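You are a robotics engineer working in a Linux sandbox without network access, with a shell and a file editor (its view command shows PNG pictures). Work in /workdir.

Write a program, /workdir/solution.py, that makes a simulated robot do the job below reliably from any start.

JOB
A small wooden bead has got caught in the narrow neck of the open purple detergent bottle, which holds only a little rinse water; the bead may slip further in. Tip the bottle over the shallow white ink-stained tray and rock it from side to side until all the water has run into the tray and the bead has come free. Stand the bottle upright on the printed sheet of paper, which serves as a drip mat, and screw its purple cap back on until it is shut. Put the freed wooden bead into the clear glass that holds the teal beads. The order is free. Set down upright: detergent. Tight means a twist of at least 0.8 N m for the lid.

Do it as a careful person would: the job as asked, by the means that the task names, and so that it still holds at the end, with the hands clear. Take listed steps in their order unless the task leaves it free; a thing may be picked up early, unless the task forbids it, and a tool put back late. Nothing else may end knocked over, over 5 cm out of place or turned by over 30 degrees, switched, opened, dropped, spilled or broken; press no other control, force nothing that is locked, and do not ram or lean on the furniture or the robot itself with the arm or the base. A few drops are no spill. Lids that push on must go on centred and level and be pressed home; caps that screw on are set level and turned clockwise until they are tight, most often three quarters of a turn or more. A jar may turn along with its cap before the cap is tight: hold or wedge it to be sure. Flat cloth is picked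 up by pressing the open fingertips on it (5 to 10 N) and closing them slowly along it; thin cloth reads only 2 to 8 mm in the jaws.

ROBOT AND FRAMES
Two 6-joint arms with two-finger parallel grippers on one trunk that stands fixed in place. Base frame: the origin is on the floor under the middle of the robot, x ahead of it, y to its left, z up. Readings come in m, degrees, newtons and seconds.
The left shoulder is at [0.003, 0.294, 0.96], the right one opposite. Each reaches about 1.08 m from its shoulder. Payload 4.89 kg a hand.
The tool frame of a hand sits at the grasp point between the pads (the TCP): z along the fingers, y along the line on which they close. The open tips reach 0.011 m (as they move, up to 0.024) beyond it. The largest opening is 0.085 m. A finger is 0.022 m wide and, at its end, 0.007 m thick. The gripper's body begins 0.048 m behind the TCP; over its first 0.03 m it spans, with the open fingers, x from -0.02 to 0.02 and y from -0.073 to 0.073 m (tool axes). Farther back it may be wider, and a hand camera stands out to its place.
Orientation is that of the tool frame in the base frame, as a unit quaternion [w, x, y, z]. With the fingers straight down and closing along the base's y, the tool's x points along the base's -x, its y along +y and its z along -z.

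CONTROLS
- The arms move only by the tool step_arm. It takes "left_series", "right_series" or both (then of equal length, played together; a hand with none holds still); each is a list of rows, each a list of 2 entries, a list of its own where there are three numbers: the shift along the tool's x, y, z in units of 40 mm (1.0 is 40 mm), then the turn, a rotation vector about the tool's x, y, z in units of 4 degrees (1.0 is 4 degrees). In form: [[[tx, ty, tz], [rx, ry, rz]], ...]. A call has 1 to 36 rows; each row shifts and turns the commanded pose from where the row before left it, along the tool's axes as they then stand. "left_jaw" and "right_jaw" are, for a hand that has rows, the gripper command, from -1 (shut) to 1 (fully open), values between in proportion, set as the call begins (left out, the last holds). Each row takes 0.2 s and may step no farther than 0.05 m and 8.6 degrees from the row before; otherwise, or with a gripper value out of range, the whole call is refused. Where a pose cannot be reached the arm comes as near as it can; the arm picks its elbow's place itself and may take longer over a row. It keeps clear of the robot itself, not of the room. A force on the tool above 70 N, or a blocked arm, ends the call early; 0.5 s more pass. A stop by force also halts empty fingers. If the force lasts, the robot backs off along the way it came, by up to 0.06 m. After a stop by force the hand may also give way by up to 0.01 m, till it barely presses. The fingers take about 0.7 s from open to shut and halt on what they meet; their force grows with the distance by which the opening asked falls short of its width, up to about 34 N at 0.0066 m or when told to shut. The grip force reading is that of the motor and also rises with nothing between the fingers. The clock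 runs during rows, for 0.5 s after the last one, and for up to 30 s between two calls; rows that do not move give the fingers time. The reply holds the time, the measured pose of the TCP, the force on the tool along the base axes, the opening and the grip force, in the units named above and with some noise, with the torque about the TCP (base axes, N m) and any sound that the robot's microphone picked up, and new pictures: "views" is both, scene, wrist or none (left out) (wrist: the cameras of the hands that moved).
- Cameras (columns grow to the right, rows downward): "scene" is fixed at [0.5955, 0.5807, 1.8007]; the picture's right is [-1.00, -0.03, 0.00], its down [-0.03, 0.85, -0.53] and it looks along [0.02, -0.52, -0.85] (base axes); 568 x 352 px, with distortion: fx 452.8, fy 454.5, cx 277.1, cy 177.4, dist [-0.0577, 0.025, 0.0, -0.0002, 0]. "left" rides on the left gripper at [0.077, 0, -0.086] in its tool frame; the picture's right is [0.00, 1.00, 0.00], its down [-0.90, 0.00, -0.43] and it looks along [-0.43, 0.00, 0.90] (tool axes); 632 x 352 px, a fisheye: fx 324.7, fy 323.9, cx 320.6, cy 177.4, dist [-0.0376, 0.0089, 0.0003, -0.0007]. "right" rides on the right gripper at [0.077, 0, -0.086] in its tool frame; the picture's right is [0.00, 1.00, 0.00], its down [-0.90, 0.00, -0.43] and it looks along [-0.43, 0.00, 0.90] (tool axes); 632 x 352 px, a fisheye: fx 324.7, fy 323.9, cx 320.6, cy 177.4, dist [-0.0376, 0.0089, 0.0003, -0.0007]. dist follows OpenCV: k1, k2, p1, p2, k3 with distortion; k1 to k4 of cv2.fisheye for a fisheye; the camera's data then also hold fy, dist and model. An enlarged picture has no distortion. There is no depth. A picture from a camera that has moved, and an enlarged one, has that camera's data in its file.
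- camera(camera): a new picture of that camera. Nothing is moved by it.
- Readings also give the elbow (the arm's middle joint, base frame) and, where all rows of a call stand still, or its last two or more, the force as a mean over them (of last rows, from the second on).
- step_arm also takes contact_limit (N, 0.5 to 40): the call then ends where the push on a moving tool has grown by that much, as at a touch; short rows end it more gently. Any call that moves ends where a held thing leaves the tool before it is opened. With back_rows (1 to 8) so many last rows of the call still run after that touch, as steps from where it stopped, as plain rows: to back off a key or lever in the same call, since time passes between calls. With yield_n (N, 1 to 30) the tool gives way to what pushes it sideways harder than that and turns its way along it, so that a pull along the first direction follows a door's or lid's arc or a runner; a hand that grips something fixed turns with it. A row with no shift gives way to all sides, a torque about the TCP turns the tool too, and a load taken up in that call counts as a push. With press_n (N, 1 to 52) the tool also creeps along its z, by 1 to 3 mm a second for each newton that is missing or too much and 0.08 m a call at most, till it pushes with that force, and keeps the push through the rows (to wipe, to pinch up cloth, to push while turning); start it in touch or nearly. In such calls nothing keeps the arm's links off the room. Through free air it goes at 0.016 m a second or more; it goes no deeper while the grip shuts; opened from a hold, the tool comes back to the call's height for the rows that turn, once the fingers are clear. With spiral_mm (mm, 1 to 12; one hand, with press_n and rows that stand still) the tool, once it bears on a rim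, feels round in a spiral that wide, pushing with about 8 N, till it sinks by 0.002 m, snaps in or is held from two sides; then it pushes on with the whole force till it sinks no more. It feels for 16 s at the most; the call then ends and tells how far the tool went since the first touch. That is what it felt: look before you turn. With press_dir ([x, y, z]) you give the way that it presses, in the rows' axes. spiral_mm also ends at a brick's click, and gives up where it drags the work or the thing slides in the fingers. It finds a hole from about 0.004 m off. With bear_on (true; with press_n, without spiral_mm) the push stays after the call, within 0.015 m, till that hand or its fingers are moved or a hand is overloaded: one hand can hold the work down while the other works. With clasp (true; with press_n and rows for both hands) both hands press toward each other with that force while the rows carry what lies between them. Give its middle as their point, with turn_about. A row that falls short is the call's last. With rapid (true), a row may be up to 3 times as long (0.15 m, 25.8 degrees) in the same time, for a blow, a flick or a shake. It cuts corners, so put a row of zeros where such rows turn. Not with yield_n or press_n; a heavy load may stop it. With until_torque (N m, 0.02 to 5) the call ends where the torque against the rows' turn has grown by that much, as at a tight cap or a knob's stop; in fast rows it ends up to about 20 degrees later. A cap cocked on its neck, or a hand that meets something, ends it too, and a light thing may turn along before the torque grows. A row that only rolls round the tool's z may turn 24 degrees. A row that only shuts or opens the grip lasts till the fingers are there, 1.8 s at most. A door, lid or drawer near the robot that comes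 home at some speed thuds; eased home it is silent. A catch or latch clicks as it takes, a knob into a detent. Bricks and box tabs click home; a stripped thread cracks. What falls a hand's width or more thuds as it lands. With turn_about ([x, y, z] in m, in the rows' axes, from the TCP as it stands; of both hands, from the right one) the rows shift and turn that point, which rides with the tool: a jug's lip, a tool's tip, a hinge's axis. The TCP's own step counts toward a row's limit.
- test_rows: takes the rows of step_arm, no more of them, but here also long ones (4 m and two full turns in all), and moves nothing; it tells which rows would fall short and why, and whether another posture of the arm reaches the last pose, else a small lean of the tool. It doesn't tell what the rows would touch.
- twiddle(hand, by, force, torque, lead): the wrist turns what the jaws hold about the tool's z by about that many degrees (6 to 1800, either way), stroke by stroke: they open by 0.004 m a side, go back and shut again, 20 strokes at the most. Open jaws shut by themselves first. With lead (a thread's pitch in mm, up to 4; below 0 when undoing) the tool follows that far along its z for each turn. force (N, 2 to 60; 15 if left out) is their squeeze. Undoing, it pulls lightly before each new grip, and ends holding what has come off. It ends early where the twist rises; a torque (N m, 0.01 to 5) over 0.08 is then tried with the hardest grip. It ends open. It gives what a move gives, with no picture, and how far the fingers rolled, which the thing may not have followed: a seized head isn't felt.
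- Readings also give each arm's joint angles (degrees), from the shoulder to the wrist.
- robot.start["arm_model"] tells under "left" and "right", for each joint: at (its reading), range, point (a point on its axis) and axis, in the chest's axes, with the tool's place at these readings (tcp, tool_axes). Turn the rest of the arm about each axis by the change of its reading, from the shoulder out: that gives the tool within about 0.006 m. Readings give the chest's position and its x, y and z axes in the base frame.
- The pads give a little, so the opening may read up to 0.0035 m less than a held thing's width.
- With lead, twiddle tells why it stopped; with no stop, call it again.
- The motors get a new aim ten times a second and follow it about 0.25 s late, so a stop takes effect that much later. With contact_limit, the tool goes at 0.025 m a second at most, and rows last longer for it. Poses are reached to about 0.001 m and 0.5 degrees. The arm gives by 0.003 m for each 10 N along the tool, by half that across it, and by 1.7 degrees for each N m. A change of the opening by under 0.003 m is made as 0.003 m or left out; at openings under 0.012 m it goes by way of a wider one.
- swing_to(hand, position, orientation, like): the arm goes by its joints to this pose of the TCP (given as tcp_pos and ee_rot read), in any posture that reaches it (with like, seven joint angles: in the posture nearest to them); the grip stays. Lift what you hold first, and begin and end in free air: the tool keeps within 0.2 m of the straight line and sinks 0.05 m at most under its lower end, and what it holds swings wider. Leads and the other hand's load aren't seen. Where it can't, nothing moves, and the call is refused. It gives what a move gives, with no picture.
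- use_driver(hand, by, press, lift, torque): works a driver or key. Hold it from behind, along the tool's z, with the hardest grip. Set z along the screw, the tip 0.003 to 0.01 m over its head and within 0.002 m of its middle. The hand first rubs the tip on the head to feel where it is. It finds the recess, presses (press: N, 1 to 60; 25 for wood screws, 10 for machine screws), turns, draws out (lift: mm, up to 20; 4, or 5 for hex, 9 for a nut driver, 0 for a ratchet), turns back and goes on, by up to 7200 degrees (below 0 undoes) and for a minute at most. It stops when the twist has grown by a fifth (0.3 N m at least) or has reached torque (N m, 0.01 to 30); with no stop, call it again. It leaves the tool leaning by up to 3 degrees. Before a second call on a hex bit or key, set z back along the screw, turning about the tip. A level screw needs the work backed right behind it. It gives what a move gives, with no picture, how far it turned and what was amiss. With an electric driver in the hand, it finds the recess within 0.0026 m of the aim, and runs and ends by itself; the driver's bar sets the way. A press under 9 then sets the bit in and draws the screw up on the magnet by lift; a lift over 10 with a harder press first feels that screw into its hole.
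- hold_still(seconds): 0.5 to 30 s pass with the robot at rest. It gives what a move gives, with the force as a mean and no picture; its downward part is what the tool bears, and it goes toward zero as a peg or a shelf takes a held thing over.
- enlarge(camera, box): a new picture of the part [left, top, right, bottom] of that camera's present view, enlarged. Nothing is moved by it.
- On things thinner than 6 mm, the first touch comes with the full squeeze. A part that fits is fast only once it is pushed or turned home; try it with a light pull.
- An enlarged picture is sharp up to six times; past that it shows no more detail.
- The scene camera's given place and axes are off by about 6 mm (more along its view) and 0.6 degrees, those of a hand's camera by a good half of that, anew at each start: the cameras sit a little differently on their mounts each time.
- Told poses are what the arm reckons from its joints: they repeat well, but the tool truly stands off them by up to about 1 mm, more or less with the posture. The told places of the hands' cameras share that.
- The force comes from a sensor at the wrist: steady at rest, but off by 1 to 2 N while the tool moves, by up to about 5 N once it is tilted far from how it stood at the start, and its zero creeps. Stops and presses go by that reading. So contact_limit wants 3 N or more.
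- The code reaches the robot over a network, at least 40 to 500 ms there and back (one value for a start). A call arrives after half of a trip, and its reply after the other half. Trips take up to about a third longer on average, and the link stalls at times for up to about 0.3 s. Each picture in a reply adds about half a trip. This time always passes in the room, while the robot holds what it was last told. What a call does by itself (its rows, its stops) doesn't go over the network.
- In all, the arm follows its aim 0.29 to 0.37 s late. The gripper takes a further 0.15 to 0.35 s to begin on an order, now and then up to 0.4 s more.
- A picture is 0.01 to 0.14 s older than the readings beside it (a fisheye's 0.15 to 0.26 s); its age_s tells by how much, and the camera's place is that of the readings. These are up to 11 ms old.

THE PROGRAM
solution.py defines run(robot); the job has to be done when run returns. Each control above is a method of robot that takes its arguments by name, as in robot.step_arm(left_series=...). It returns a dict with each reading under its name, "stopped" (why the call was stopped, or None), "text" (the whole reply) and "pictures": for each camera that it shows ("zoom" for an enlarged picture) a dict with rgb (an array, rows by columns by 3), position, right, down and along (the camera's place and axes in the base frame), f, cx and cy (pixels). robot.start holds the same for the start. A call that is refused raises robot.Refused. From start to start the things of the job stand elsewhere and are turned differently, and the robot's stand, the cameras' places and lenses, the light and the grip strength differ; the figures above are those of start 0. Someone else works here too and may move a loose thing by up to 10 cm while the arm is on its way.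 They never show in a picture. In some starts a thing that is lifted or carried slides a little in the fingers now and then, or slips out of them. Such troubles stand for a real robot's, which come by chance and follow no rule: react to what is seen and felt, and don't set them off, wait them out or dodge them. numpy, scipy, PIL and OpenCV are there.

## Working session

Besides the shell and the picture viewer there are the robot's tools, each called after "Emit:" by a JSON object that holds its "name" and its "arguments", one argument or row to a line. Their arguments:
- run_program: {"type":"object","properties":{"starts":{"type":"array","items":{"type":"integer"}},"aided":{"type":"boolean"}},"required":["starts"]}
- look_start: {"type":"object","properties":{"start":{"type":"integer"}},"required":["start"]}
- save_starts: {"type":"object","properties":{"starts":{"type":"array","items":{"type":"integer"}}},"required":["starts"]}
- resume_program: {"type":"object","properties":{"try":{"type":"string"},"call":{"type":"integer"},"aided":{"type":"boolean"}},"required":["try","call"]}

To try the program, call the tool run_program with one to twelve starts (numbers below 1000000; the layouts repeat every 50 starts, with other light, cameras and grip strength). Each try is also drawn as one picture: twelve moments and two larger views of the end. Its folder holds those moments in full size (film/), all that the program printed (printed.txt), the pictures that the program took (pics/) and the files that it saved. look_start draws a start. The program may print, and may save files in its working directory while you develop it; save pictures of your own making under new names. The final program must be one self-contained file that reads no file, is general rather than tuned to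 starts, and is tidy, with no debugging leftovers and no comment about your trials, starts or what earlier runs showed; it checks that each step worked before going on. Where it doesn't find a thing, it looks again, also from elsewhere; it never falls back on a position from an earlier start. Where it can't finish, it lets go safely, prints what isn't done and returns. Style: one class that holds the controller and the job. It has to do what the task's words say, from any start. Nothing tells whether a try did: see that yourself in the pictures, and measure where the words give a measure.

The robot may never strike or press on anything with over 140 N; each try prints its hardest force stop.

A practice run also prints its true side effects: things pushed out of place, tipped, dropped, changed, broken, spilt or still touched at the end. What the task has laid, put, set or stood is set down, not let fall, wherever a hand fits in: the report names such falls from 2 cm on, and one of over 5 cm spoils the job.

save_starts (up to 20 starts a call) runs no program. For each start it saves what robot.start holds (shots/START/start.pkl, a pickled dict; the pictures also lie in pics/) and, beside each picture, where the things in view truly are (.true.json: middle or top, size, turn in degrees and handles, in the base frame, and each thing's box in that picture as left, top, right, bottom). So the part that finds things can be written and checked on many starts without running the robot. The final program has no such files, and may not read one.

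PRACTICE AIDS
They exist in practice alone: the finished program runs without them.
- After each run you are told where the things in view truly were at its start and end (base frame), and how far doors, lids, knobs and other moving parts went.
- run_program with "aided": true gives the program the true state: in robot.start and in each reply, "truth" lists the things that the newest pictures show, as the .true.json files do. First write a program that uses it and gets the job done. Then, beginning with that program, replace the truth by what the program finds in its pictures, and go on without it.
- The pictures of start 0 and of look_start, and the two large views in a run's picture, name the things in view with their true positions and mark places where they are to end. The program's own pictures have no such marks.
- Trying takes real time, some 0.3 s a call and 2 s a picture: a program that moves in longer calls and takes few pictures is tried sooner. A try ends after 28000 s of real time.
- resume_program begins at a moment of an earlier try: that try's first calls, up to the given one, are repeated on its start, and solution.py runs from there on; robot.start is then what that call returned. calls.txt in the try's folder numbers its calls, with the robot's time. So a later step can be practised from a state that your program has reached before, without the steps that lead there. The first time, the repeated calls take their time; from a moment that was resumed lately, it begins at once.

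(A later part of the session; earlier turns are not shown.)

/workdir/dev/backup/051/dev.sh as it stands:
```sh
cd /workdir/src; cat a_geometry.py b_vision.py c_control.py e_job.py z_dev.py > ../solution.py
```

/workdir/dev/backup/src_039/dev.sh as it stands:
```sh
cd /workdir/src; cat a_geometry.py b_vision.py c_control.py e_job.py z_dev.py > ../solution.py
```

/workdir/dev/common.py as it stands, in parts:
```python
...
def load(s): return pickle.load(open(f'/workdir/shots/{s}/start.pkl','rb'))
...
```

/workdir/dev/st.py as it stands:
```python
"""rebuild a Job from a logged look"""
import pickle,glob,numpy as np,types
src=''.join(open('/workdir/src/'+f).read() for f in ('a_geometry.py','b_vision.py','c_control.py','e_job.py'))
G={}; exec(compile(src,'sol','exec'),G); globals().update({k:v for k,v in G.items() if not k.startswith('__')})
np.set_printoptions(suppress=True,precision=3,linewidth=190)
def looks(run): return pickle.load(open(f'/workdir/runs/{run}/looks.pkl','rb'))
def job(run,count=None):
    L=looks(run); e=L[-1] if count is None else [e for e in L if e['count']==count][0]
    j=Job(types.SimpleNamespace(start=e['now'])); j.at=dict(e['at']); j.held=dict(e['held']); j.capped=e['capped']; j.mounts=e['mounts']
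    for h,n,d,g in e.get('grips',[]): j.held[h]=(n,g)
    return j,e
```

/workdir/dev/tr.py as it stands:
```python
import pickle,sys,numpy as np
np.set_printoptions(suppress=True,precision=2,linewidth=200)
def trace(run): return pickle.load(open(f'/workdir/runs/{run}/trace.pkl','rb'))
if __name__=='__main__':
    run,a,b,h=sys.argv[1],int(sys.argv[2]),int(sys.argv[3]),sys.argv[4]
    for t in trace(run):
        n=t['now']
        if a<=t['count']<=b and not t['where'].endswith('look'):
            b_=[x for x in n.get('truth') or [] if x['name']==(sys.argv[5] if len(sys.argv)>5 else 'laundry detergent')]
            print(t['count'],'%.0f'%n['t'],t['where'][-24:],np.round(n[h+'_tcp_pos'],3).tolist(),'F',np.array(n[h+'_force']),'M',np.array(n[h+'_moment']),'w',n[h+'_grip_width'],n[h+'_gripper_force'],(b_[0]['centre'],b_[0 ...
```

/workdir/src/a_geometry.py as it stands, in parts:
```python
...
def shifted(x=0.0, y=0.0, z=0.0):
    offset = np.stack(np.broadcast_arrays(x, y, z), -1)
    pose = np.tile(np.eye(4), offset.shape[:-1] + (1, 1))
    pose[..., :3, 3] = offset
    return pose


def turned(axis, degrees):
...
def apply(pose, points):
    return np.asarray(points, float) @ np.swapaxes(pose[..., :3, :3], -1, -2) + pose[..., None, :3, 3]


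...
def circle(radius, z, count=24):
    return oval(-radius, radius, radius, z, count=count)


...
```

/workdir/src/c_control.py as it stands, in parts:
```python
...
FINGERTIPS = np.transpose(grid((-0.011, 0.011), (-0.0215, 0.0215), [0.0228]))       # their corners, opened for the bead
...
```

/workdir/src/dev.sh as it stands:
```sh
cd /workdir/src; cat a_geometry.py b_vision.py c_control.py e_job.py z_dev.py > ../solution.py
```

Emit:
{"name": "run_program", "arguments": {
  "starts": [175,157,77,171,176,177,178,179,180,181,182,183],
  "aided": true
}}

```text
start 175: the program ran to its end; ended at 382 s after 151 calls; force stops 0; side effects: none; picture: runs/052_start175/film.png
truly, at the start (base frame, m): laundry detergent middle [0.916, 0.016, 0.881], turned 26.0 degrees; mixing tray middle [0.499, 0.317, 0.748], turned -139.0 degrees; paper sheet middle [1.011, -0.212, 0.74], its own corners [[0.835, -0.222, 0.74], [0.977, -0.385, 0.74], [1.187, -0.202, 0.74], [1.046, -0.039, 0.74]], 100% lying open; wooden bead middle [0.907, 0.012, 0.99], turned -65.0 degrees; bead jar middle [0.576, 0.484, 0.786], turned 168.0 degrees
truly, at the end (base frame, m): laundry detergent middle [1.009, -0.214, 0.882], turned -139.0 degrees; mixing tray middle [0.499, 0.317, 0.748], turned -139.0 degrees; paper sheet middle [1.012, -0.211, 0.74], its own corners [[0.836, -0.22, 0.74], [0.976, -0.384, 0.74], [1.188, -0.202, 0.74], [1.047, -0.038, 0.74]], 100% lying open; wooden bead middle [0.567, 0.492, 0.767], turned -144.0 degrees; bead jar middle [0.576, 0.484, 0.786], turned 168.0 degrees
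truly, parts that move: sewing machine hand wheel turns from 0 (shut) to 360 (open) degrees: 0 at the start, 0 to 0 on the way, 0 at the end

start 157: the program ran to its end; ended at 408 s after 152 calls; force stops 0; side effects: none; picture: runs/052_start157/film.png
truly, at the start (base frame, m): laundry detergent middle [0.882, -0.009, 0.881], turned 45.0 degrees; mixing tray middle [0.754, 0.378, 0.748], turned -8.0 degrees; paper sheet middle [1.047, -0.177, 0.74], its own corners [[0.87, -0.187, 0.74], [1.012, -0.35, 0.74], [1.223, -0.167, 0.74], [1.081, -0.004, 0.74]], 100% lying open; wooden bead middle [0.875, -0.016, 0.99], turned -45.0 degrees; bead jar middle [0.549, 0.309, 0.786], turned -26.0 degrees
truly, at the end (base frame, m): laundry detergent middle [1.032, -0.198, 0.882], turned -136.0 degrees; mixing tray middle [0.754, 0.378, 0.748], turned -8.0 degrees; paper sheet middle [1.046, -0.178, 0.74], its own corners [[0.87, -0.193, 0.74], [1.016, -0.352, 0.74], [1.222, -0.163, 0.74], [1.076, -0.004, 0.74]], 100% lying open; wooden bead middle [0.558, 0.311, 0.766], turned 68.0 degrees; bead jar middle [0.549, 0.309, 0.786], turned -26.0 degrees

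start 77: the program ran to its end; ended at 450 s after 182 calls; force stops 0; side effects: none; picture: runs/052_start77/film.png
truly, at the start (base frame, m): laundry detergent middle [0.923, 0.062, 0.881], turned -72.0 degrees; mixing tray middle [0.625, 0.39, 0.748], turned -108.0 degrees; paper sheet middle [1.011, -0.212, 0.74], its own corners [[0.835, -0.222, 0.74], [0.977, -0.385, 0.74], [1.187, -0.202, 0.74], [1.046, -0.039, 0.74]], 100% lying open; wooden bead middle [0.92, 0.072, 0.99], turned -162.0 degrees; bead jar middle [0.524, 0.248, 0.786], turned -102.0 degrees
truly, at the end (base frame, m): laundry detergent middle [1.013, -0.211, 0.882], turned -140.0 degrees; mixing tray middle [0.626, 0.39, 0.748], turned -108.0 degrees; paper sheet middle [1.012, -0.211, 0.74], its own corners [[0.836, -0.22, 0.74], [0.976, -0.384, 0.74], [1.188, -0.202, 0.74], [1.047, -0.038, 0.74]], 100% lying open; wooden bead middle [0.512, 0.232, 0.766], turned -60.0 degrees; bead jar middle [0.524, 0.248, 0.786], turned -102.0 degrees
Trouble in emptying the bottle into the tray: the bottle keeps sliding in the fingers.

start 171: the program ran to its end; ended at 445 s after 170 calls; force stops 0; side effects: none; picture: runs/052_start171/film.png
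truly, at the start (base frame, m): laundry detergent middle [0.827, -0.081, 0.881], turned -97.0 degrees; mixing tray middle [0.836, 0.187, 0.748], turned -71.0 degrees; paper sheet middle [1.011, -0.212, 0.74], its own corners [[0.835, -0.222, 0.74], [0.977, -0.385, 0.74], [1.187, -0.202, 0.74], [1.046, -0.039, 0.74]], 100% lying open; wooden bead middle [0.828, -0.071, 0.99], turned 173.0 degrees; bead jar middle [0.583, 0.378, 0.786], turned -27.0 degrees
truly, at the end (base frame, m): laundry detergent middle [1.01, -0.212, 0.882], turned -139.0 degrees; mixing tray middle [0.836, 0.187, 0.748], turned -71.0 degrees; paper sheet middle [1.013, -0.211, 0.74], its own corners [[0.837, -0.22, 0.74], [0.978, -0.384, 0.74], [1.189, -0.202, 0.74], [1.048, -0.038, 0.74]], 100% lying open; wooden bead middle [0.595, 0.362, 0.767], turned 79.0 degrees; bead jar middle [0.583, 0.378, 0.786], turned -27.0 degrees

start 176: the program ran to its end; ended at 417 s after 152 calls; force stops 0; side effects: none; picture: runs/052_start176/film.png
truly, at the start (base frame, m): laundry detergent middle [0.837, 0.084, 0.881], turned -14.0 degrees; mixing tray middle [0.675, 0.223, 0.748], turned 39.0 degrees; paper sheet middle [1.011, -0.212, 0.74], its own corners [[0.835, -0.222, 0.74], [0.977, -0.385, 0.74], [1.187, -0.202, 0.74], [1.046, -0.039, 0.74]], 100% lying open; wooden bead middle [0.827, 0.087, 0.99], turned -104.0 degrees; bead jar middle [0.544, 0.274, 0.786], turned 37.0 degrees
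truly, at the end (base frame, m): laundry detergent middle [1.013, -0.213, 0.882], turned -140.0 degrees; mixing tray middle [0.675, 0.223, 0.748], turned 39.0 degrees; paper sheet middle [1.011, -0.212, 0.74], its own corners [[0.835, -0.222, 0.74], [0.977, -0.385, 0.74], [1.188, -0.202, 0.74], [1.046, -0.039, 0.74]], 100% lying open; wooden bead middle [0.55, 0.27, 0.765], turned -139.0 degrees; bead jar middle [0.544, 0.274, 0.786], turned 37.0 degrees

start 177: the program ran to its end; ended at 404 s after 163 calls; force stops 0; side effects: none; picture: runs/052_start177/film.png
truly, at the start (base frame, m): laundry detergent middle [0.923, 0.062, 0.881], turned -72.0 degrees; mixing tray middle [0.625, 0.39, 0.748], turned -108.0 degrees; paper sheet middle [1.011, -0.212, 0.74], its own corners [[0.835, -0.222, 0.74], [0.977, -0.385, 0.74], [1.187, -0.202, 0.74], [1.046, -0.039, 0.74]], 100% lying open; wooden bead middle [0.92, 0.072, 0.99], turned -163.0 degrees; bead jar middle [0.524, 0.248, 0.786], turned -102.0 degrees
truly, at the end (base frame, m): laundry detergent middle [0.994, -0.232, 0.882], turned -133.0 degrees; mixing tray middle [0.625, 0.39, 0.748], turned -108.0 degrees; paper sheet middle [1.013, -0.211, 0.74], its own corners [[0.837, -0.225, 0.74], [0.983, -0.385, 0.74], [1.189, -0.197, 0.74], [1.043, -0.037, 0.74]], 100% lying open; wooden bead middle [0.523, 0.243, 0.766], turned -99.0 degrees; bead jar middle [0.524, 0.248, 0.786], turned -102.0 degrees

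start 178: the program ran to its end; ended at 378 s after 136 calls; force stops 0; side effects: none; picture: runs/052_start178/film.png
truly, at the start (base frame, m): laundry detergent middle [0.91, 0.054, 0.881], turned -139.0 degrees; mixing tray middle [0.506, 0.242, 0.748], turned -152.0 degrees; paper sheet middle [1.011, -0.212, 0.74], its own corners [[0.835, -0.222, 0.74], [0.977, -0.385, 0.74], [1.187, -0.202, 0.74], [1.046, -0.039, 0.74]], 100% lying open; wooden bead middle [0.918, 0.061, 0.99], turned 131.0 degrees; bead jar middle [0.725, 0.317, 0.786], turned 133.0 degrees
truly, at the end (base frame, m): laundry detergent middle [1.014, -0.211, 0.882], turned -139.0 degrees; mixing tray middle [0.506, 0.242, 0.748], turned -152.0 degrees; paper sheet middle [1.012, -0.212, 0.74], its own corners [[0.835, -0.222, 0.74], [0.977, -0.385, 0.74], [1.188, -0.202, 0.74], [1.046, -0.039, 0.74]], 100% lying open; wooden bead middle [0.706, 0.308, 0.766], turned -5.0 degrees; bead jar middle [0.725, 0.317, 0.786], turned 134.0 degrees

start 179: the program ran to its end; ended at 375 s after 150 calls; force stops 0; side effects: none; picture: runs/052_start179/film.png
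truly, at the start (base frame, m): laundry detergent middle [0.951, 0.168, 0.881], turned -55.0 degrees; mixing tray middle [0.675, 0.445, 0.748], turned 154.0 degrees; paper sheet middle [1.047, -0.177, 0.74], its own corners [[0.87, -0.187, 0.74], [1.012, -0.35, 0.74], [1.223, -0.167, 0.74], [1.081, -0.004, 0.74]], 100% lying open; wooden bead middle [0.945, 0.176, 0.99], turned -145.0 degrees; bead jar middle [0.5, 0.276, 0.786], turned -119.0 degrees
truly, at the end (base frame, m): laundry detergent middle [1.046, -0.176, 0.882], turned -140.0 degrees; mixing tray middle [0.675, 0.445, 0.748], turned 154.0 degrees; paper sheet middle [1.049, -0.175, 0.74], its own corners [[0.873, -0.185, 0.74], [1.014, -0.348, 0.74], [1.225, -0.166, 0.74], [1.084, -0.002, 0.74]], 100% lying open; wooden bead middle [0.491, 0.279, 0.766], turned 110.0 degrees; bead jar middle [0.5, 0.276, 0.786], turned -119.0 degrees

start 180: the program ran to its end; ended at 512 s after 172 calls; force stops 0; side effects: none; picture: runs/052_start180/film.png
truly, at the start (base frame, m): laundry detergent middle [0.833, 0.047, 0.881], turned 149.0 degrees; mixing tray middle [0.68, 0.214, 0.748], turned 149.0 degrees; paper sheet middle [1.011, -0.212, 0.74], its own corners [[0.835, -0.222, 0.74], [0.977, -0.385, 0.74], [1.187, -0.202, 0.74], [1.046, -0.039, 0.74]], 100% lying open; wooden bead middle [0.841, 0.041, 0.99], turned 58.0 degrees; bead jar middle [0.528, 0.147, 0.786], turned -41.0 degrees
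truly, at the end (base frame, m): laundry detergent middle [1.015, -0.201, 0.882], turned -140.0 degrees; mixing tray middle [0.68, 0.214, 0.748], turned 149.0 degrees; paper sheet middle [1.009, -0.213, 0.74], its own corners [[0.833, -0.222, 0.74], [0.973, -0.386, 0.74], [1.185, -0.204, 0.74], [1.045, -0.04, 0.74]], 100% lying open; wooden bead middle [0.522, 0.137, 0.766], turned 147.0 degrees; bead jar middle [0.527, 0.145, 0.786], turned -41.0 degrees
Trouble in emptying the bottle into the tray: the right arm was stopped (stopped in row 14 (right hand): the held thing left the tool; the commanded pose is now the measured one).

start 181: the program ran to its end; ended at 427 s after 149 calls; force stops 0; side effects: none; picture: runs/052_start181/film.png
truly, at the start (base frame, m): laundry detergent middle [0.827, 0.153, 0.881], turned -92.0 degrees; mixing tray middle [0.544, 0.138, 0.748], turned -85.0 degrees; paper sheet middle [1.011, -0.212, 0.74], its own corners [[0.835, -0.222, 0.74], [0.977, -0.385, 0.74], [1.187, -0.202, 0.74], [1.046, -0.039, 0.74]], 100% lying open; wooden bead middle [0.828, 0.163, 0.99], turned 178.0 degrees; bead jar middle [0.461, 0.26, 0.786], turned -131.0 degrees
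truly, at the end (base frame, m): laundry detergent middle [1.009, -0.21, 0.882], turned -139.0 degrees; mixing tray middle [0.544, 0.138, 0.748], turned -85.0 degrees; paper sheet middle [1.014, -0.211, 0.74], its own corners [[0.837, -0.221, 0.74], [0.979, -0.384, 0.74], [1.19, -0.201, 0.74], [1.048, -0.038, 0.74]], 100% lying open; wooden bead middle [0.442, 0.266, 0.766], turned -98.0 degrees; bead jar middle [0.461, 0.26, 0.786], turned -131.0 degrees

start 182: the program ran to its end; ended at 438 s after 152 calls; force stops 0; side effects: none; picture: runs/052_start182/film.png
truly, at the start (base frame, m): laundry detergent middle [0.834, -0.149, 0.881], turned -90.0 degrees; mixing tray middle [0.701, 0.115, 0.748], turned -34.0 degrees; paper sheet middle [1.047, -0.247, 0.74], its own corners [[0.87, -0.258, 0.74], [1.012, -0.421, 0.74], [1.223, -0.237, 0.74], [1.081, -0.074, 0.74]], 100% lying open; wooden bead middle [0.834, -0.139, 0.99], turned -180.0 degrees; bead jar middle [0.629, 0.418, 0.786], turned -101.0 degrees
truly, at the end (base frame, m): laundry detergent middle [1.041, -0.249, 0.882], turned -141.0 degrees; mixing tray middle [0.701, 0.115, 0.748], turned -34.0 degrees; paper sheet middle [1.047, -0.248, 0.74], its own corners [[0.87, -0.258, 0.74], [1.012, -0.421, 0.74], [1.223, -0.237, 0.74], [1.081, -0.075, 0.74]], 100% lying open; wooden bead middle [0.64, 0.432, 0.767], turned -32.0 degrees; bead jar middle [0.629, 0.418, 0.786], turned -101.0 degrees; cassette tape middle [0.332, 0.573, 0.765], turned -33.0 degrees

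start 183: the program ran to its end; ended at 430 s after 158 calls; force stops 0; side effects: none; picture: runs/052_start183/film.png
truly, at the start (base frame, m): laundry detergent middle [0.943, -0.026, 0.881], turned 17.0 degrees; mixing tray middle [0.738, 0.287, 0.748], turned -163.0 degrees; paper sheet middle [1.047, -0.247, 0.74], its own corners [[0.87, -0.258, 0.74], [1.012, -0.421, 0.74], [1.223, -0.237, 0.74], [1.081, -0.074, 0.74]], 100% lying open; wooden bead middle [0.933, -0.029, 0.99], turned -73.0 degrees; bead jar middle [0.432, 0.326, 0.786], turned 29.0 degrees
truly, at the end (base frame, m): laundry detergent middle [1.052, -0.246, 0.882], turned -143.0 degrees; mixing tray middle [0.738, 0.287, 0.748], turned -163.0 degrees; paper sheet middle [1.048, -0.246, 0.74], its own corners [[0.872, -0.255, 0.74], [1.012, -0.419, 0.74], [1.224, -0.237, 0.74], [1.084, -0.073, 0.74]], 100% lying open; wooden bead middle [0.424, 0.317, 0.766], turned 167.0 degrees; bead jar middle [0.432, 0.326, 0.786], turned 29.0 degrees; cassette tape middle [0.332, 0.573, 0.765], turned -33.0 degrees
truly, parts that move: paper suitcase lid turns from 0 (shut) to 100 (open) degrees: -0 at the start, -0 to -0 on the way, -0 at the end
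```

```bash
cd /workdir; mkdir -p dev/backup/052; cp src/* dev/backup/052/; cat dev/rep2.sh; for d in runs/052_*; do echo "== $d"; grep -v "GRIP right bottle  \[" $d/dev.txt | cut -c1-170 | head -24; done
```

```text
#!/bin/sh
# sh rep2.sh 039 : only the unusual lines
for r in /workdir/runs/$1_*; do echo "== $(basename $r) $(grep tight $r/dev.txt | tail -1 | cut -d' ' -f4-)"; grep -v "clear_hands$\|out of reach\|it sank and bears\|tight True\|pinch True\|MOVED bottle right \[ *-\?[0-9]\. *-\?[0-9]\. *-\?[0-9]\.\]\|GRIP right bottle  \[ *-\?[0-9]\. *-\?[0-9]\. *-\?[0-9]\.\]" $r/dev.txt | head -${2:-8} | cut -c1-140; done
== runs/052_start157
[17 46s] MOVED bottle left [4. 4. 4.] tilt 1 _bottle/take_handle/turn_bottle/transfer
[18 53s] MOVED bottle left [ 3. -0.  5.] tilt 1 _bottle/take_handle/turn_bottle/transfer
[64 174s] MOVED bottle right [ 6.  4. -0.] tilt 82 empty_bottle/pour/tip
[67 193s] MOVED bottle right [-8.  0. -2.] tilt 2 empty_bottle/stand_bottle/carry_to_any
[110 298s] tight True -98 1.02 0.2464 spirals 0
[121 336s] MOVED bottle right [-9. -1. -2.] tilt 9 and_on_paper/carry_to_paper/carry_to_any
[141 384s] pinch True [-38. -10.] over 5.3 w 0.018 pitch 90
[150 403s] clear_hands
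== runs/052_start171
[65 182s] MOVED bottle right [-7. -3. -2.] tilt 6 empty_bottle/stand_bottle/carry_to_any
[128 330s] tight True -101 1.02 0.2482 spirals 0
[159 416s] pinch True [-7.  4.] over 4.4 w 0.018 pitch 90
[168 437s] clear_hands
== runs/052_start175
[102 259s] TEXT cap_bottle/seat_cap ['stopped in row 10 (left hand): it sank and bears again, or is held from two sides; the commanded pose is now the measured one']
[109 271s] tight True -98 1.03 0.2473 spirals 1
[140 358s] pinch True [53. 15.] over 4.4 w 0.018 pitch 90
[149 377s] clear_hands
== runs/052_start176
[110 306s] tight True -101 1.12 0.2484 spirals 1
[141 392s] pinch True [ 8. 34.] over 3.6 w 0.0176 pitch 90
[150 411s] clear_hands
== runs/052_start177
[4 6s] OFF bottle [9. 4. 1.] -1 0.63
[4 6s] OFF tray [2. 9. 0.] 0 0.54
[43 113s] MOVED bottle right [-6. -5. -2.] tilt 75 empty_bottle/pour/tip
[49 124s] TEXT empty_bottle/pour/tip ['heard: thud']
[61 158s] MOVED bottle right [ 7. -7. -1.] tilt 160 empty_bottle/pour
[65 176s] MOVED bottle right [-17.  -6.  10.] tilt 0 empty_bottle/stand_bottle/carry_to_any
[109 279s] tight True -98 1.01 0.2468 spirals 0
[119 308s] MOVED bottle right [-14.  -0.  -4.] tilt 11 and_on_paper/carry_to_paper/carry_to_any
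[142 357s] pinch False [ 53. -34.] over 17.2 w 0.0 pitch 90
[152 377s] pinch True [ 34. -19.] over 4.1 w 0.0177 pitch 90
[161 396s] clear_hands
== runs/052_start178
[23 62s] MOVED bottle right [-11.   0.  -4.] tilt 9 empty_bottle/pour
[43 116s] MOVED bottle right [ 5. -2.  2.] tilt 158 empty_bottle/pour
[85 248s] TEXT cap_bottle/seat_cap ['stopped in row 10 (left hand): it sank and bears again, or is held from two sides; the commanded pose is now the measured one']
[95 267s] tight True -107 1.1 0.2482 spirals 1
[125 349s] pinch True [27. 15.] over 4.4 w 0.0176 pitch 90
[134 371s] clear_hands
== runs/052_start179
[49 122s] TEXT empty_bottle/pour/tip ['heard: thud']
[86 226s] MOVED cap left [ 0. -0. -6.] tilt 0 cap_bottle/carry_cap
[98 249s] CAP moved [-1. -0. -6.] err [ 1. -0. -1.]
[101 262s] TEXT cap_bottle/seat_cap ['stopped in row 10 (left hand): it sank and bears again, or is held from two sides; the commanded pose is now the measured one']
[109 276s] tight True -101 1.07 0.2463 spirals 1
[139 348s] pinch True [12. 31.] over 4.2 w 0.0182 pitch 90
[148 368s] clear_hands
== runs/052_start180
[43 129s] MOVED bottle right [-4.  6.  1.] tilt 75 empty_bottle/pour/tip
[46 134s] MOVED bottle right [3. 6. 0.] tilt 88 empty_bottle/pour/tip
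[61 182s] MOVED bottle right [ 7.  4. -1.] tilt 161 empty_bottle/pour
[63 194s] TEXT empty_bottle/pour/tip ['stopped in row 14 (right hand): the held thing left the tool; the commanded pose is now the measured one']
[63 194s] MOVED bottle right [-41.  88.  43.] tilt 90 empty_bottle/pour/tip
[64 196s] clear_hands
[106 324s] MOVED cap left [ -1.   0. -11.] tilt 1 cap_bottle/carry_cap
[118 349s] CAP moved [ -1.  -0. -12.] err [-0.  0. -1.]
[121 367s] TEXT cap_bottle/seat_cap ['stopped in row 10 (left hand): it sank and bears again, or is held from two sides; the commanded pose is now the measured one']
[128 382s] tight True -98 1.0 0.2462 spirals 1
[135 404s] MOVED bottle right [-30.   3.  -6.] tilt 16 stand_on_paper/lift_bottle
[161 485s] pinch True [  7. -18.] over 4.0 w 0.018 pitch 90
[170 506s] clear_hands
== runs/052_start181
[108 314s] tight True -101 1.06 0.2471 spirals 0
[138 399s] pinch True [4. 7.] over 3.7 w 0.0177 pitch 90
[147 421s] clear_hands
== runs/052_start182
[4 7s] OFF tray [-6.  9.  0.] 0 0.67
[16 46s] MOVED bottle None [ 3. -5.  1.] tilt 0 e/turn_bottle/transfer/close_on/set_jaws
[38 105s] OFF tray [-7.  6.  0.] 0 0.7
[110 307s] tight True -103 1.13 0.2475 spirals 0
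[111 310s] TEXT cap_bottle/let_go/set_jaws ["left hand out of reach, approached as far as the arm can: row 1 (row 1: the arm can't take that pose from this posture; short
[141 409s] pinch True [-55.  -7.] over 3.7 w 0.02 pitch 90
[150 432s] clear_hands
== runs/052_start183
[19 61s] MOVED bottle left [ 4. -2.  6.] tilt 0 _bottle/take_handle/turn_bottle/transfer
[116 314s] tight True -101 1.1 0.2467 spirals 0
[147 402s] pinch True [-1. 20.] over 3.7 w 0.0181 pitch 90
[156 424s] clear_hands
== runs/052_start77
[34 89s] MOVED bottle right [-16.   0. -12.] tilt 0 empty_bottle/lift_bottle
[38 96s] MOVED bottle right [ -7.   0. -10.] tilt 9 empty_bottle/lift_bottle
[40 98s] MOVED bottle right [-5. -0. -3.] tilt 12 empty_bottle/lift_bottle
[41 98s] clear_hands
[78 188s] MOVED bottle right [-3. -4.  0.] tilt 89 empty_bottle/pour/tip
[82 200s] TEXT empty_bottle/pour ['heard: thud']
[141 350s] tight True -100 1.08 0.2483 spirals 0
[171 424s] pinch True [-46. -21.] over 3.8 w 0.02 pitch 90
[180 443s] clear_hands
```

View /workdir/runs/052_start180/film.png

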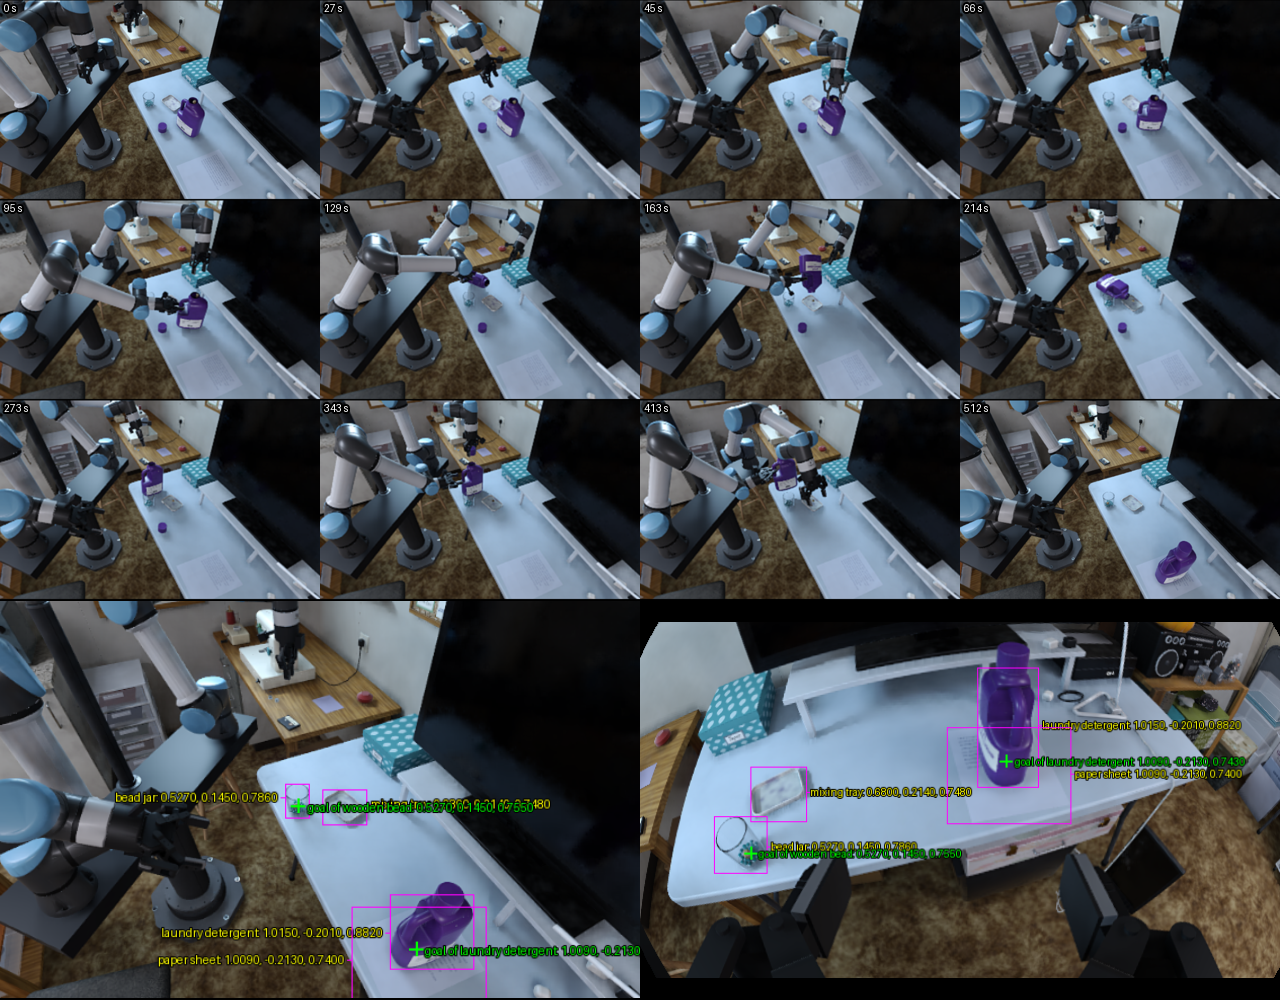

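```bash
cd /workdir; for s in 166 168; do echo == $s; grep -v "GRIP right bottle  \[" runs/051_start$s/dev.txt | cut -c1-170; done; echo; grep -H "MOVED \(tray\|glass\|paper\|cap\|bottle\) None" runs/0[45][0-69]_*/dev.txt runs/05[12]_*/dev.txt | grep -v "^runs/050" | sort -u | cut -c6-150 | awk '{print}' | head -70
```

```text
== 166
[49 119s] MOVED bottle right [-0. -6. -0.] tilt 108 empty_bottle/pour
[102 258s] TEXT cap_bottle/seat_cap ['stopped in row 10 (left hand): it sank and bears again, or is held from two sides; the commanded pose is now the measured one']
[109 270s] tight True -97 1.04 0.2471 spirals 1
[143 363s] MOVED tray None [12. -6.  0.] tilt 0 ake_bead/pinch_bead/pinch_bead/roll_bead
[143 363s] pinch False [49. 38.] over 17.9 w 0.0 pitch 90
[156 387s] MOVED tray None [ 7. -4.  0.] tilt 0 ake_bead/pinch_bead/pinch_bead/roll_bead
[156 387s] pinch False [47. 36.] over 19.1 w 0.0 pitch 90
[166 404s] pinch True [44. 32.] over 9.8 w 0.0163 pitch 90
[175 423s] clear_hands
== 168
[4 7s] OFF bottle [-2.  7.  1.] 177 0.7
[86 246s] TEXT cap_bottle/seat_cap ['stopped in row 10 (left hand): it sank and bears again, or is held from two sides; the commanded pose is now the measured one']
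[94 261s] tight True -101 1.0 0.2484 spirals 1
[128 360s] MOVED tray None [-5. -5.  0.] tilt 0 ake_bead/pinch_bead/pinch_bead/roll_bead
[128 360s] pinch False [45. 33.] over 19.0 w 0.0 pitch 90
[141 387s] MOVED tray None [-5. -6.  0.] tilt 0 ake_bead/pinch_bead/pinch_bead/roll_bead
[141 387s] pinch False [46. 32.] over 18.5 w 0.0 pitch 89
[154 414s] MOVED tray None [-5. -3.  0.] tilt 0 ake_bead/pinch_bead/pinch_bead/roll_bead
[154 414s] pinch False [44. 33.] over 19.4 w 0.0 pitch 90
[167 440s] pinch False [45. 25.] over 18.3 w 0.0 pitch 90
[177 459s] pinch True [38. 23.] over 3.6 w 0.0194 pitch 90
[186 479s] clear_hands

041_start117/dev.txt:[47 121s] MOVED tray None [-19.   6.   0.] tilt 0 empty_bottle/pour/tip
041_start124/dev.txt:[63 179s] MOVED cap None [-23. -24.   0.] tilt 0 empty_bottle/pour/tip
041_start127/dev.txt:[294 772s] MOVED paper None [ 19. -75.   0.] tilt None and_on_paper/carry_to_paper/carry_to_any
042_start136/dev.txt:[152 414s] MOVED paper None [4. 4. 0.] tilt None stand_on_paper/set_down/hover
042_start136/dev.txt:[153 416s] MOVED paper None [5. 9. 0.] tilt None stand_on_paper/set_down/touch_down
043_start101/dev.txt:[117 340s] MOVED paper None [ 34. -81.   0.] tilt None and_on_paper/carry_to_paper/carry_to_any
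043_start101/dev.txt:[120 346s] MOVED paper None [15. 32.  0.] tilt None stand_on_paper/set_down/hover
043_start111/dev.txt:[48 132s] MOVED bottle None [-3. -7. -3.] tilt 0 clear_hands/stand_bottle/set_down/let_go
043_start119/dev.txt:[60 156s] MOVED tray None [-22.   9.   0.] tilt 0 empty_bottle/pour
044_start52/dev.txt:[59 158s] MOVED bottle None [-7. -8. -4.] tilt 0 clear_hands/stand_bottle/set_down/let_go
046_start72/dev.txt:[133 370s] MOVED glass None [ 0.  0. 54.] tilt 0 clear_hands/clear_hands/let_go
046_start72/dev.txt:[134 376s] MOVED glass None [-145. -122.  261.] tilt 1 clear_hands/clear_hands/park/go_to_any
046_start72/dev.txt:[136 381s] MOVED glass None [ 108.   44. -315.] tilt 0 move_bead/search/view/go_to_any
051_start166/dev.txt:[143 363s] MOVED tray None [12. -6.  0.] tilt 0 ake_bead/pinch_bead/pinch_bead/roll_bead
051_start166/dev.txt:[156 387s] MOVED tray None [ 7. -4.  0.] tilt 0 ake_bead/pinch_bead/pinch_bead/roll_bead
051_start168/dev.txt:[128 360s] MOVED tray None [-5. -5.  0.] tilt 0 ake_bead/pinch_bead/pinch_bead/roll_bead
051_start168/dev.txt:[141 387s] MOVED tray None [-5. -6.  0.] tilt 0 ake_bead/pinch_bead/pinch_bead/roll_bead
051_start168/dev.txt:[154 414s] MOVED tray None [-5. -3.  0.] tilt 0 ake_bead/pinch_bead/pinch_bead/roll_bead
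052_start182/dev.txt:[16 46s] MOVED bottle None [ 3. -5.  1.] tilt 0 e/turn_bottle/transfer/close_on/set_jaws
```

```bash
cd /workdir/dev; cat > rolls.py <<'E'
import pickle,glob,numpy as np
from scipy.spatial.transform import Rotation
np.set_printoptions(suppress=True,precision=1,linewidth=200)
def th(t,n):
    x=[x for x in t['now'].get('truth') or [] if x['name']==n]; return x[0] if x else None
import sys
for f in sorted(glob.glob('/workdir/runs/'+(sys.argv[1] if len(sys.argv)>1 else '0[345]*')+'/trace.pkl')):
    tr=pickle.load(open(f,'rb')); n=0
    for i,t in enumerate(tr):
        if t['where'].endswith('roll_bead/touch_down') and i+2<len(tr) and th(t,'wooden bead') and th(t,'mixing tray') and th(tr[i+1],'mixing tray') and th(tr[i+1],'wooden bead'):
            n+=1
            if n>4: continue
            a,b=t,tr[i+1]; T=th(a,'mixing tray'); R=Rotation.from_euler('z',T['yaw'],degrees=True).as_matrix()
            B0=np.array(th(a,'wooden bead')['centre']); B1=np.array(th(b,'wooden bead')['centre']); T0=np.array(T['centre']); T1=np.array(th(b,'mixing tray')['centre'])
            Rt=Rotation.from_quat(np.roll(a['now']['left_ee_rot'],-1)).as_matrix(); tip=np.array(a['now']['left_tcp_pos'])+0.024*Rt[:,2]
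            print(f.split('/')[3],t['count'],'bead',((B0-T0)@R*1000)[:2],'z',B0[2],'tilt',th(a,'wooden bead').get('tilt'),'tip-bead',((tip-B0)@R*1000),'pitch',round(np.degrees(np.arcsin(min(1,-Rt[2,2])))),'Fz',a['now']['left_force'][2],b['now']['left_force'][2],'| bead rel',((B1-T1-B0+T0)@R*1000)[:2],'tray',((T1-T0)@R*1000)[:2])
E
python3 rolls.py | cut -c1-200
```

```text
036_start1 13 bead [45.5 31.8] z 0.752 tilt 90 tip-bead [6.  4.5 8.8] pitch 90 Fz 0.3 2.4 | bead rel [-10.9  -7.2] tray [0. 0.]
038_start4 207 bead [47.7 35.6] z 0.752 tilt 180 tip-bead [4.1 4.9 6.9] pitch 89 Fz 1.4 2.3 | bead rel [-18.3 -12.4] tray [-0.9 -0.5]
039_start106 173 bead [ 41.4 -35.1] z 0.752 tilt 90 tip-bead [ 5.  -4.8  9.7] pitch 90 Fz 1.8 5.4 | bead rel [-3.3  2.3] tray [-5.2  4.8]
039_start110 143 bead [57.5 37. ] z 0.752 tilt 180 tip-bead [5.  2.9 7.8] pitch 90 Fz 1.1 3.2 | bead rel [-19.9 -11.7] tray [0. 0.]
043_start112 141 bead [54.2 31.4] z 0.752 tilt 180 tip-bead [4.7 3.5 7.7] pitch 90 Fz 0.8 3.6 | bead rel [-17.3  -9.3] tray [0. 0.]
045_start66 145 bead [47.1 25.9] z 0.752 tilt 90 tip-bead [6.1 5.  8.8] pitch 90 Fz 1.4 3.3 | bead rel [-16.6  -8.8] tray [-0.6 -0.8]
049_start86 13 bead [-56.9 -35.8] z 0.752 tilt 0 tip-bead [-5.2 -1.7  7.3] pitch 90 Fz 0.8 2.5 | bead rel [21.9 13.1] tray [0. 0.]
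051_start157 143 bead [56.5 36.2] z 0.753 tilt 90 tip-bead [ 7.5  3.5 12.4] pitch 70 Fz 0.6 -0.3 | bead rel [1.  0.1] tray [0. 0.]
051_start157 156 bead [57.5 36.4] z 0.753 tilt 90 tip-bead [ 7.3  3.4 12.5] pitch 70 Fz 1.3 0.0 | bead rel [0. 0.] tray [0. 0.]
051_start157 169 bead [57.5 36.4] z 0.753 tilt 90 tip-bead [ 6.9  3.9 12.6] pitch 70 Fz 0.4 0.5 | bead rel [0. 0.] tray [0. 0.]
051_start157 182 bead [57.5 36.4] z 0.753 tilt 90 tip-bead [ 6.4  3.7 12.4] pitch 70 Fz 0.5 0.0 | bead rel [0. 0.] tray [0. 0.]
051_start166 142 bead [49.7 37.7] z 0.752 tilt 90 tip-bead [3.9 4.8 8.7] pitch 90 Fz 1.5 3.2 | bead rel [-0.4 -2.2] tray [-12.  -6.]
051_start166 155 bead [50.5 37.1] z 0.752 tilt 90 tip-bead [4.2 3.8 8.7] pitch 90 Fz 1.5 5.7 | bead rel [-5.6 -5.8] tray [-6.8 -2.4]
051_start168 127 bead [-45.2 -33.4] z 0.752 tilt 90 tip-bead [-6.2 -5.1  9. ] pitch 90 Fz 1.5 3.8 | bead rel [1.5 1.7] tray [6.1 3.5]
051_start168 140 bead [-44.9 -32.5] z 0.752 tilt 90 tip-bead [-6.5 -5.8  8.9] pitch 90 Fz 0.7 4.4 | bead rel [1.2 0.7] tray [6.4 4.5]
051_start168 153 bead [-44.  -32.7] z 0.752 tilt 90 tip-bead [-6.3 -5.8  8.8] pitch 90 Fz 1.2 5.2 | bead rel [4.5 5. ] tray [5.6 1.6]
051_start168 166 bead [-44.1 -26.9] z 0.752 tilt 90 tip-bead [-5.9 -3.   9. ] pitch 90 Fz 1.0 4.8 | bead rel [4. 3.] tray [2.5 1.4]
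051_start170 147 bead [-46.5  27.1] z 0.753 tilt 65 tip-bead [-4.8  3.1  9.3] pitch 90 Fz 0.1 2.3 | bead rel [ 8.5 -6. ] tray [2.2 0.4]
052_start177 141 bead [-54.5  31.7] z 0.752 tilt 0 tip-bead [-4.3  2.8  8.1] pitch 90 Fz 0.2 1.5 | bead rel [ 21.1 -13.1] tray [0. 0.]
```

```bash
cd /workdir/dev; cat mkx.py; python3 - <<'E'
from tr import trace
for r,a in (('051_start168',112),('051_start166',127)):
    for t in trace(r):
        if a<=t['count']<a+12: print(r,t['count'],t['where'])
E
```

```text
"""python3 mkx.py RUN COUNT 'code'  -> appends to solution.py a subclass that starts from the logged state"""
import sys,pickle,numpy as np,os
run,count,code=sys.argv[1],int(sys.argv[2]),sys.argv[3]
L=pickle.load(open(f'/workdir/runs/{run}/looks.pkl','rb')); e=[e for e in L if e['count']>count][0]
os.system('sh /workdir/src/dev.sh')
at={k:v.tolist() for k,v in e['at'].items()}; held={h:(v and (v[0],v[1].tolist())) for h,v in e['held'].items()}; mounts={h:(float(v[0]),v[1].tolist()) for h,v in e['mounts'].items()}
body=''.join('        '+l+'\n' for l in code.split('\n'))
open('/workdir/solution.py','a').write(f'''

class X(Dev):
    def survey(self):
        self.at = {{k: np.array(v) for k, v in {at}.items()}}
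        self.held = {{h: v and (v[0], np.array(v[1])) for h, v in {held}.items()}}
        self.mounts = {{h: (v[0], np.array(v[1])) for h, v in {mounts}.items()}}
        self.capped = {e['capped']}
{body}

def run(robot):
    X(robot).run()
''')
051_start168 112 stand_on_paper/look/look
051_start168 113 stand_on_paper/look/look
051_start168 114 stand_on_paper/park/go_to_any
051_start168 115 move_bead/search/view/go_to_any
051_start168 116 move_bead/search/look/look
051_start168 117 move_bead/take_bead/set_jaws
051_start168 118 move_bead/take_bead/search/view/go_to_any
051_start168 119 move_bead/take_bead/search/look/look
051_start168 120 move_bead/take_bead/pinch_bead/pinch_bead/go_to_any
051_start168 121 move_bead/take_bead/pinch_bead/pinch_bead/look/look
051_start168 122 move_bead/take_bead/pinch_bead/pinch_bead
051_start168 123 move_bead/take_bead/pinch_bead/pinch_bead/touch_down
051_start166 127 stand_on_paper/look/look
051_start166 128 stand_on_paper/look/look
051_start166 129 stand_on_paper/park/go_to_any
051_start166 130 move_bead/search/view/go_to_any
051_start166 131 move_bead/search/look/look
051_start166 132 move_bead/take_bead/set_jaws
051_start166 133 move_bead/take_bead/search/view/go_to_any
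051_start166 134 move_bead/take_bead/search/look/look
051_start166 135 move_bead/take_bead/pinch_bead/pinch_bead/go_to_any
051_start166 136 move_bead/take_bead/pinch_bead/pinch_bead/look/look
051_start166 137 move_bead/take_bead/pinch_bead/pinch_bead
051_start166 138 move_bead/take_bead/pinch_bead/pinch_bead/touch_down
```

```bash
cd /workdir/dev; cat > pinches.py <<'E'
import pickle,glob,numpy as np,cv2
from st import *
def th(t,n):
    x=[x for x in t['now'].get('truth') or [] if x['name']==n]; return x[0] if x else None
im=np.full((620,820,3),255,np.uint8); px=lambda p:(int(abs(p[0])*1e4),int(abs(p[1])*1e4))
for k in range(0,9): cv2.line(im,(k*100,0),(k*100,620),(220,220,220)); cv2.line(im,(0,k*100),(820,k*100),(220,220,220))
n=0
for f in sorted(glob.glob('/workdir/runs/0[345]*/trace.pkl')):
    tr=pickle.load(open(f,'rb'))
    for i,t in enumerate(tr):
        if t['where'].endswith('pinch_bead/touch_down') and th(t,'wooden bead') and th(tr[i-1],'mixing tray'):
            T=th(tr[i-1],'mixing tray'); P=shifted(*T['centre'])@turned('z',T['yaw'])
            if T['size'][0]<T['size'][1]: P=P@turned('z',90)
            tool=shifted(*t['now']['left_tcp_pos']); tool[:3,:3]=Rotation.from_quat(np.roll(t['now']['left_ee_rot'],-1)).as_matrix()
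            c=apply(np.linalg.inv(P)@tool,FINGERTIPS); b=apply(np.linalg.inv(P),[th(tr[i-1],'wooden bead')['centre']])[0]
            if abs(b[0])>.066 or abs(b[1])>.046: continue
            low=c[:,2].min()+.008; n+=1
            cv2.circle(im,px(b),3,(0,0,0),-1)
            if low<.009:
                for p in c: cv2.circle(im,px(p),3,(0,160,0),-1)
            else:
                p=c[np.argmax(np.maximum(abs(c[:,0])-.067,abs(c[:,1])-.047))]; cv2.circle(im,px(p),5,(0,0,255),1); cv2.line(im,px(b),px(p),(200,200,255))
                if '157' not in f: print(f.split('/')[3],t['count'],'bead',(b*1000).round()[:2],'low',round(low*1000,1),(c[:,:2]*1000).round().tolist())
print(n); cv2.imwrite('/workdir/view/a.png',im)
E
python3 pinches.py
```

```text
035_start1 140 bead [45. 32.] low 16.3 [[21.0, 24.0], [61.0, 10.0], [28.0, 45.0], [68.0, 31.0]]
035_start1 151 bead [45. 32.] low 15.3 [[19.0, 27.0], [58.0, 9.0], [28.0, 47.0], [67.0, 29.0]]
035_start1 162 bead [45. 33.] low 16.1 [[19.0, 27.0], [59.0, 10.0], [28.0, 47.0], [68.0, 30.0]]
035_start1 173 bead [51. 33.] low 16.5 [[24.0, 35.0], [56.0, 6.0], [39.0, 51.0], [71.0, 22.0]]
035_start1 184 bead [50. 33.] low 16.7 [[23.0, 33.0], [58.0, 8.0], [36.0, 51.0], [71.0, 26.0]]
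035_start1 195 bead [52. 33.] low 16.6 [[26.0, 35.0], [56.0, 5.0], [41.0, 51.0], [72.0, 21.0]]
035_start1 206 bead [53. 32.] low 16.8 [[27.0, 38.0], [54.0, 5.0], [44.0, 52.0], [71.0, 19.0]]
035_start1 217 bead [53. 31.] low 16.6 [[27.0, 38.0], [55.0, 5.0], [44.0, 52.0], [72.0, 19.0]]
035_start1 232 bead [53. 31.] low 16.7 [[68.0, 15.0], [44.0, 50.0], [50.0, 2.0], [26.0, 38.0]]
035_start1 243 bead [53. 31.] low 16.5 [[67.0, 15.0], [45.0, 52.0], [48.0, 3.0], [26.0, 40.0]]
035_start1 254 bead [48. 32.] low 16.4 [[66.0, 20.0], [33.0, 48.0], [52.0, 3.0], [19.0, 31.0]]
035_start37 141 bead [ 43. -38.] low 16.6 [[61.0, -18.0], [19.0, -28.0], [66.0, -39.0], [24.0, -49.0]]
036_start1 9 bead [45. 32.] low 16.6 [[21.0, 25.0], [61.0, 11.0], [28.0, 46.0], [69.0, 32.0]]
038_start4 203 bead [48. 36.] low 15.8 [[21.0, 30.0], [61.0, 15.0], [29.0, 51.0], [69.0, 35.0]]
039_start106 169 bead [ 41. -35.] low 11.3 [[20.0, -44.0], [63.0, -40.0], [18.0, -22.0], [61.0, -18.0]]
039_start110 139 bead [58. 37.] low 16.6 [[29.0, 39.0], [62.0, 10.0], [44.0, 55.0], [76.0, 27.0]]
041_start117 139 bead [-42. -25.] low 10.3 [[-20.0, -16.0], [-63.0, -15.0], [-20.0, -38.0], [-63.0, -37.0]]
043_start112 137 bead [54. 31.] low 16.6 [[72.0, 19.0], [42.0, 50.0], [56.0, 4.0], [26.0, 35.0]]
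045_start66 141 bead [47. 26.] low 14.9 [[22.0, 31.0], [51.0, -0.0], [38.0, 46.0], [67.0, 15.0]]
046_start72 122 bead [ 44. -31.] low 10.5 [[58.0, -9.0], [17.0, -23.0], [64.0, -30.0], [23.0, -44.0]]
047_start86 149 bead [-57. -36.] low 16.2 [[-74.0, -21.0], [-47.0, -54.0], [-57.0, -7.0], [-30.0, -41.0]]
047_start86 163 bead [-57. -36.] low 16.2 [[-74.0, -21.0], [-47.0, -54.0], [-57.0, -7.0], [-30.0, -40.0]]
047_start86 177 bead [-57. -36.] low 16.1 [[-74.0, -20.0], [-47.0, -53.0], [-57.0, -6.0], [-30.0, -40.0]]
047_start86 191 bead [-57. -36.] low 16.1 [[-74.0, -21.0], [-47.0, -54.0], [-57.0, -7.0], [-30.0, -40.0]]
047_start86 205 bead [-57. -36.] low 16.2 [[-74.0, -20.0], [-47.0, -53.0], [-57.0, -6.0], [-30.0, -40.0]]
049_start86 9 bead [-57. -36.] low 15.9 [[-76.0, -24.0], [-44.0, -52.0], [-62.0, -7.0], [-29.0, -35.0]]
051_start166 138 bead [50. 38.] low 16.4 [[23.0, 29.0], [64.0, 16.0], [30.0, 50.0], [71.0, 37.0]]
051_start166 151 bead [50. 36.] low 16.2 [[22.0, 32.0], [61.0, 13.0], [32.0, 52.0], [70.0, 32.0]]
051_start166 164 bead [44. 32.] low 10.5 [[20.0, 23.0], [61.0, 11.0], [26.0, 44.0], [67.0, 32.0]]
051_start168 123 bead [-45. -33.] low 16.6 [[-19.0, -29.0], [-59.0, -11.0], [-29.0, -49.0], [-68.0, -31.0]]
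051_start168 136 bead [-45. -32.] low 17.0 [[-20.0, -28.0], [-59.0, -10.0], [-29.0, -48.0], [-68.0, -30.0]]
051_start168 149 bead [-44. -33.] low 16.7 [[-19.0, -29.0], [-58.0, -11.0], [-28.0, -49.0], [-67.0, -31.0]]
051_start168 162 bead [-44. -28.] low 14.8 [[-18.0, -32.0], [-49.0, -2.0], [-34.0, -48.0], [-64.0, -17.0]]
051_start170 143 bead [-47.  28.] low 11.1 [[-32.0, 46.0], [-66.0, 19.0], [-19.0, 29.0], [-53.0, 2.0]]
052_start177 137 bead [-54.  32.] low 16.8 [[-42.0, 51.0], [-71.0, 19.0], [-26.0, 36.0], [-54.0, 4.0]]
191
```

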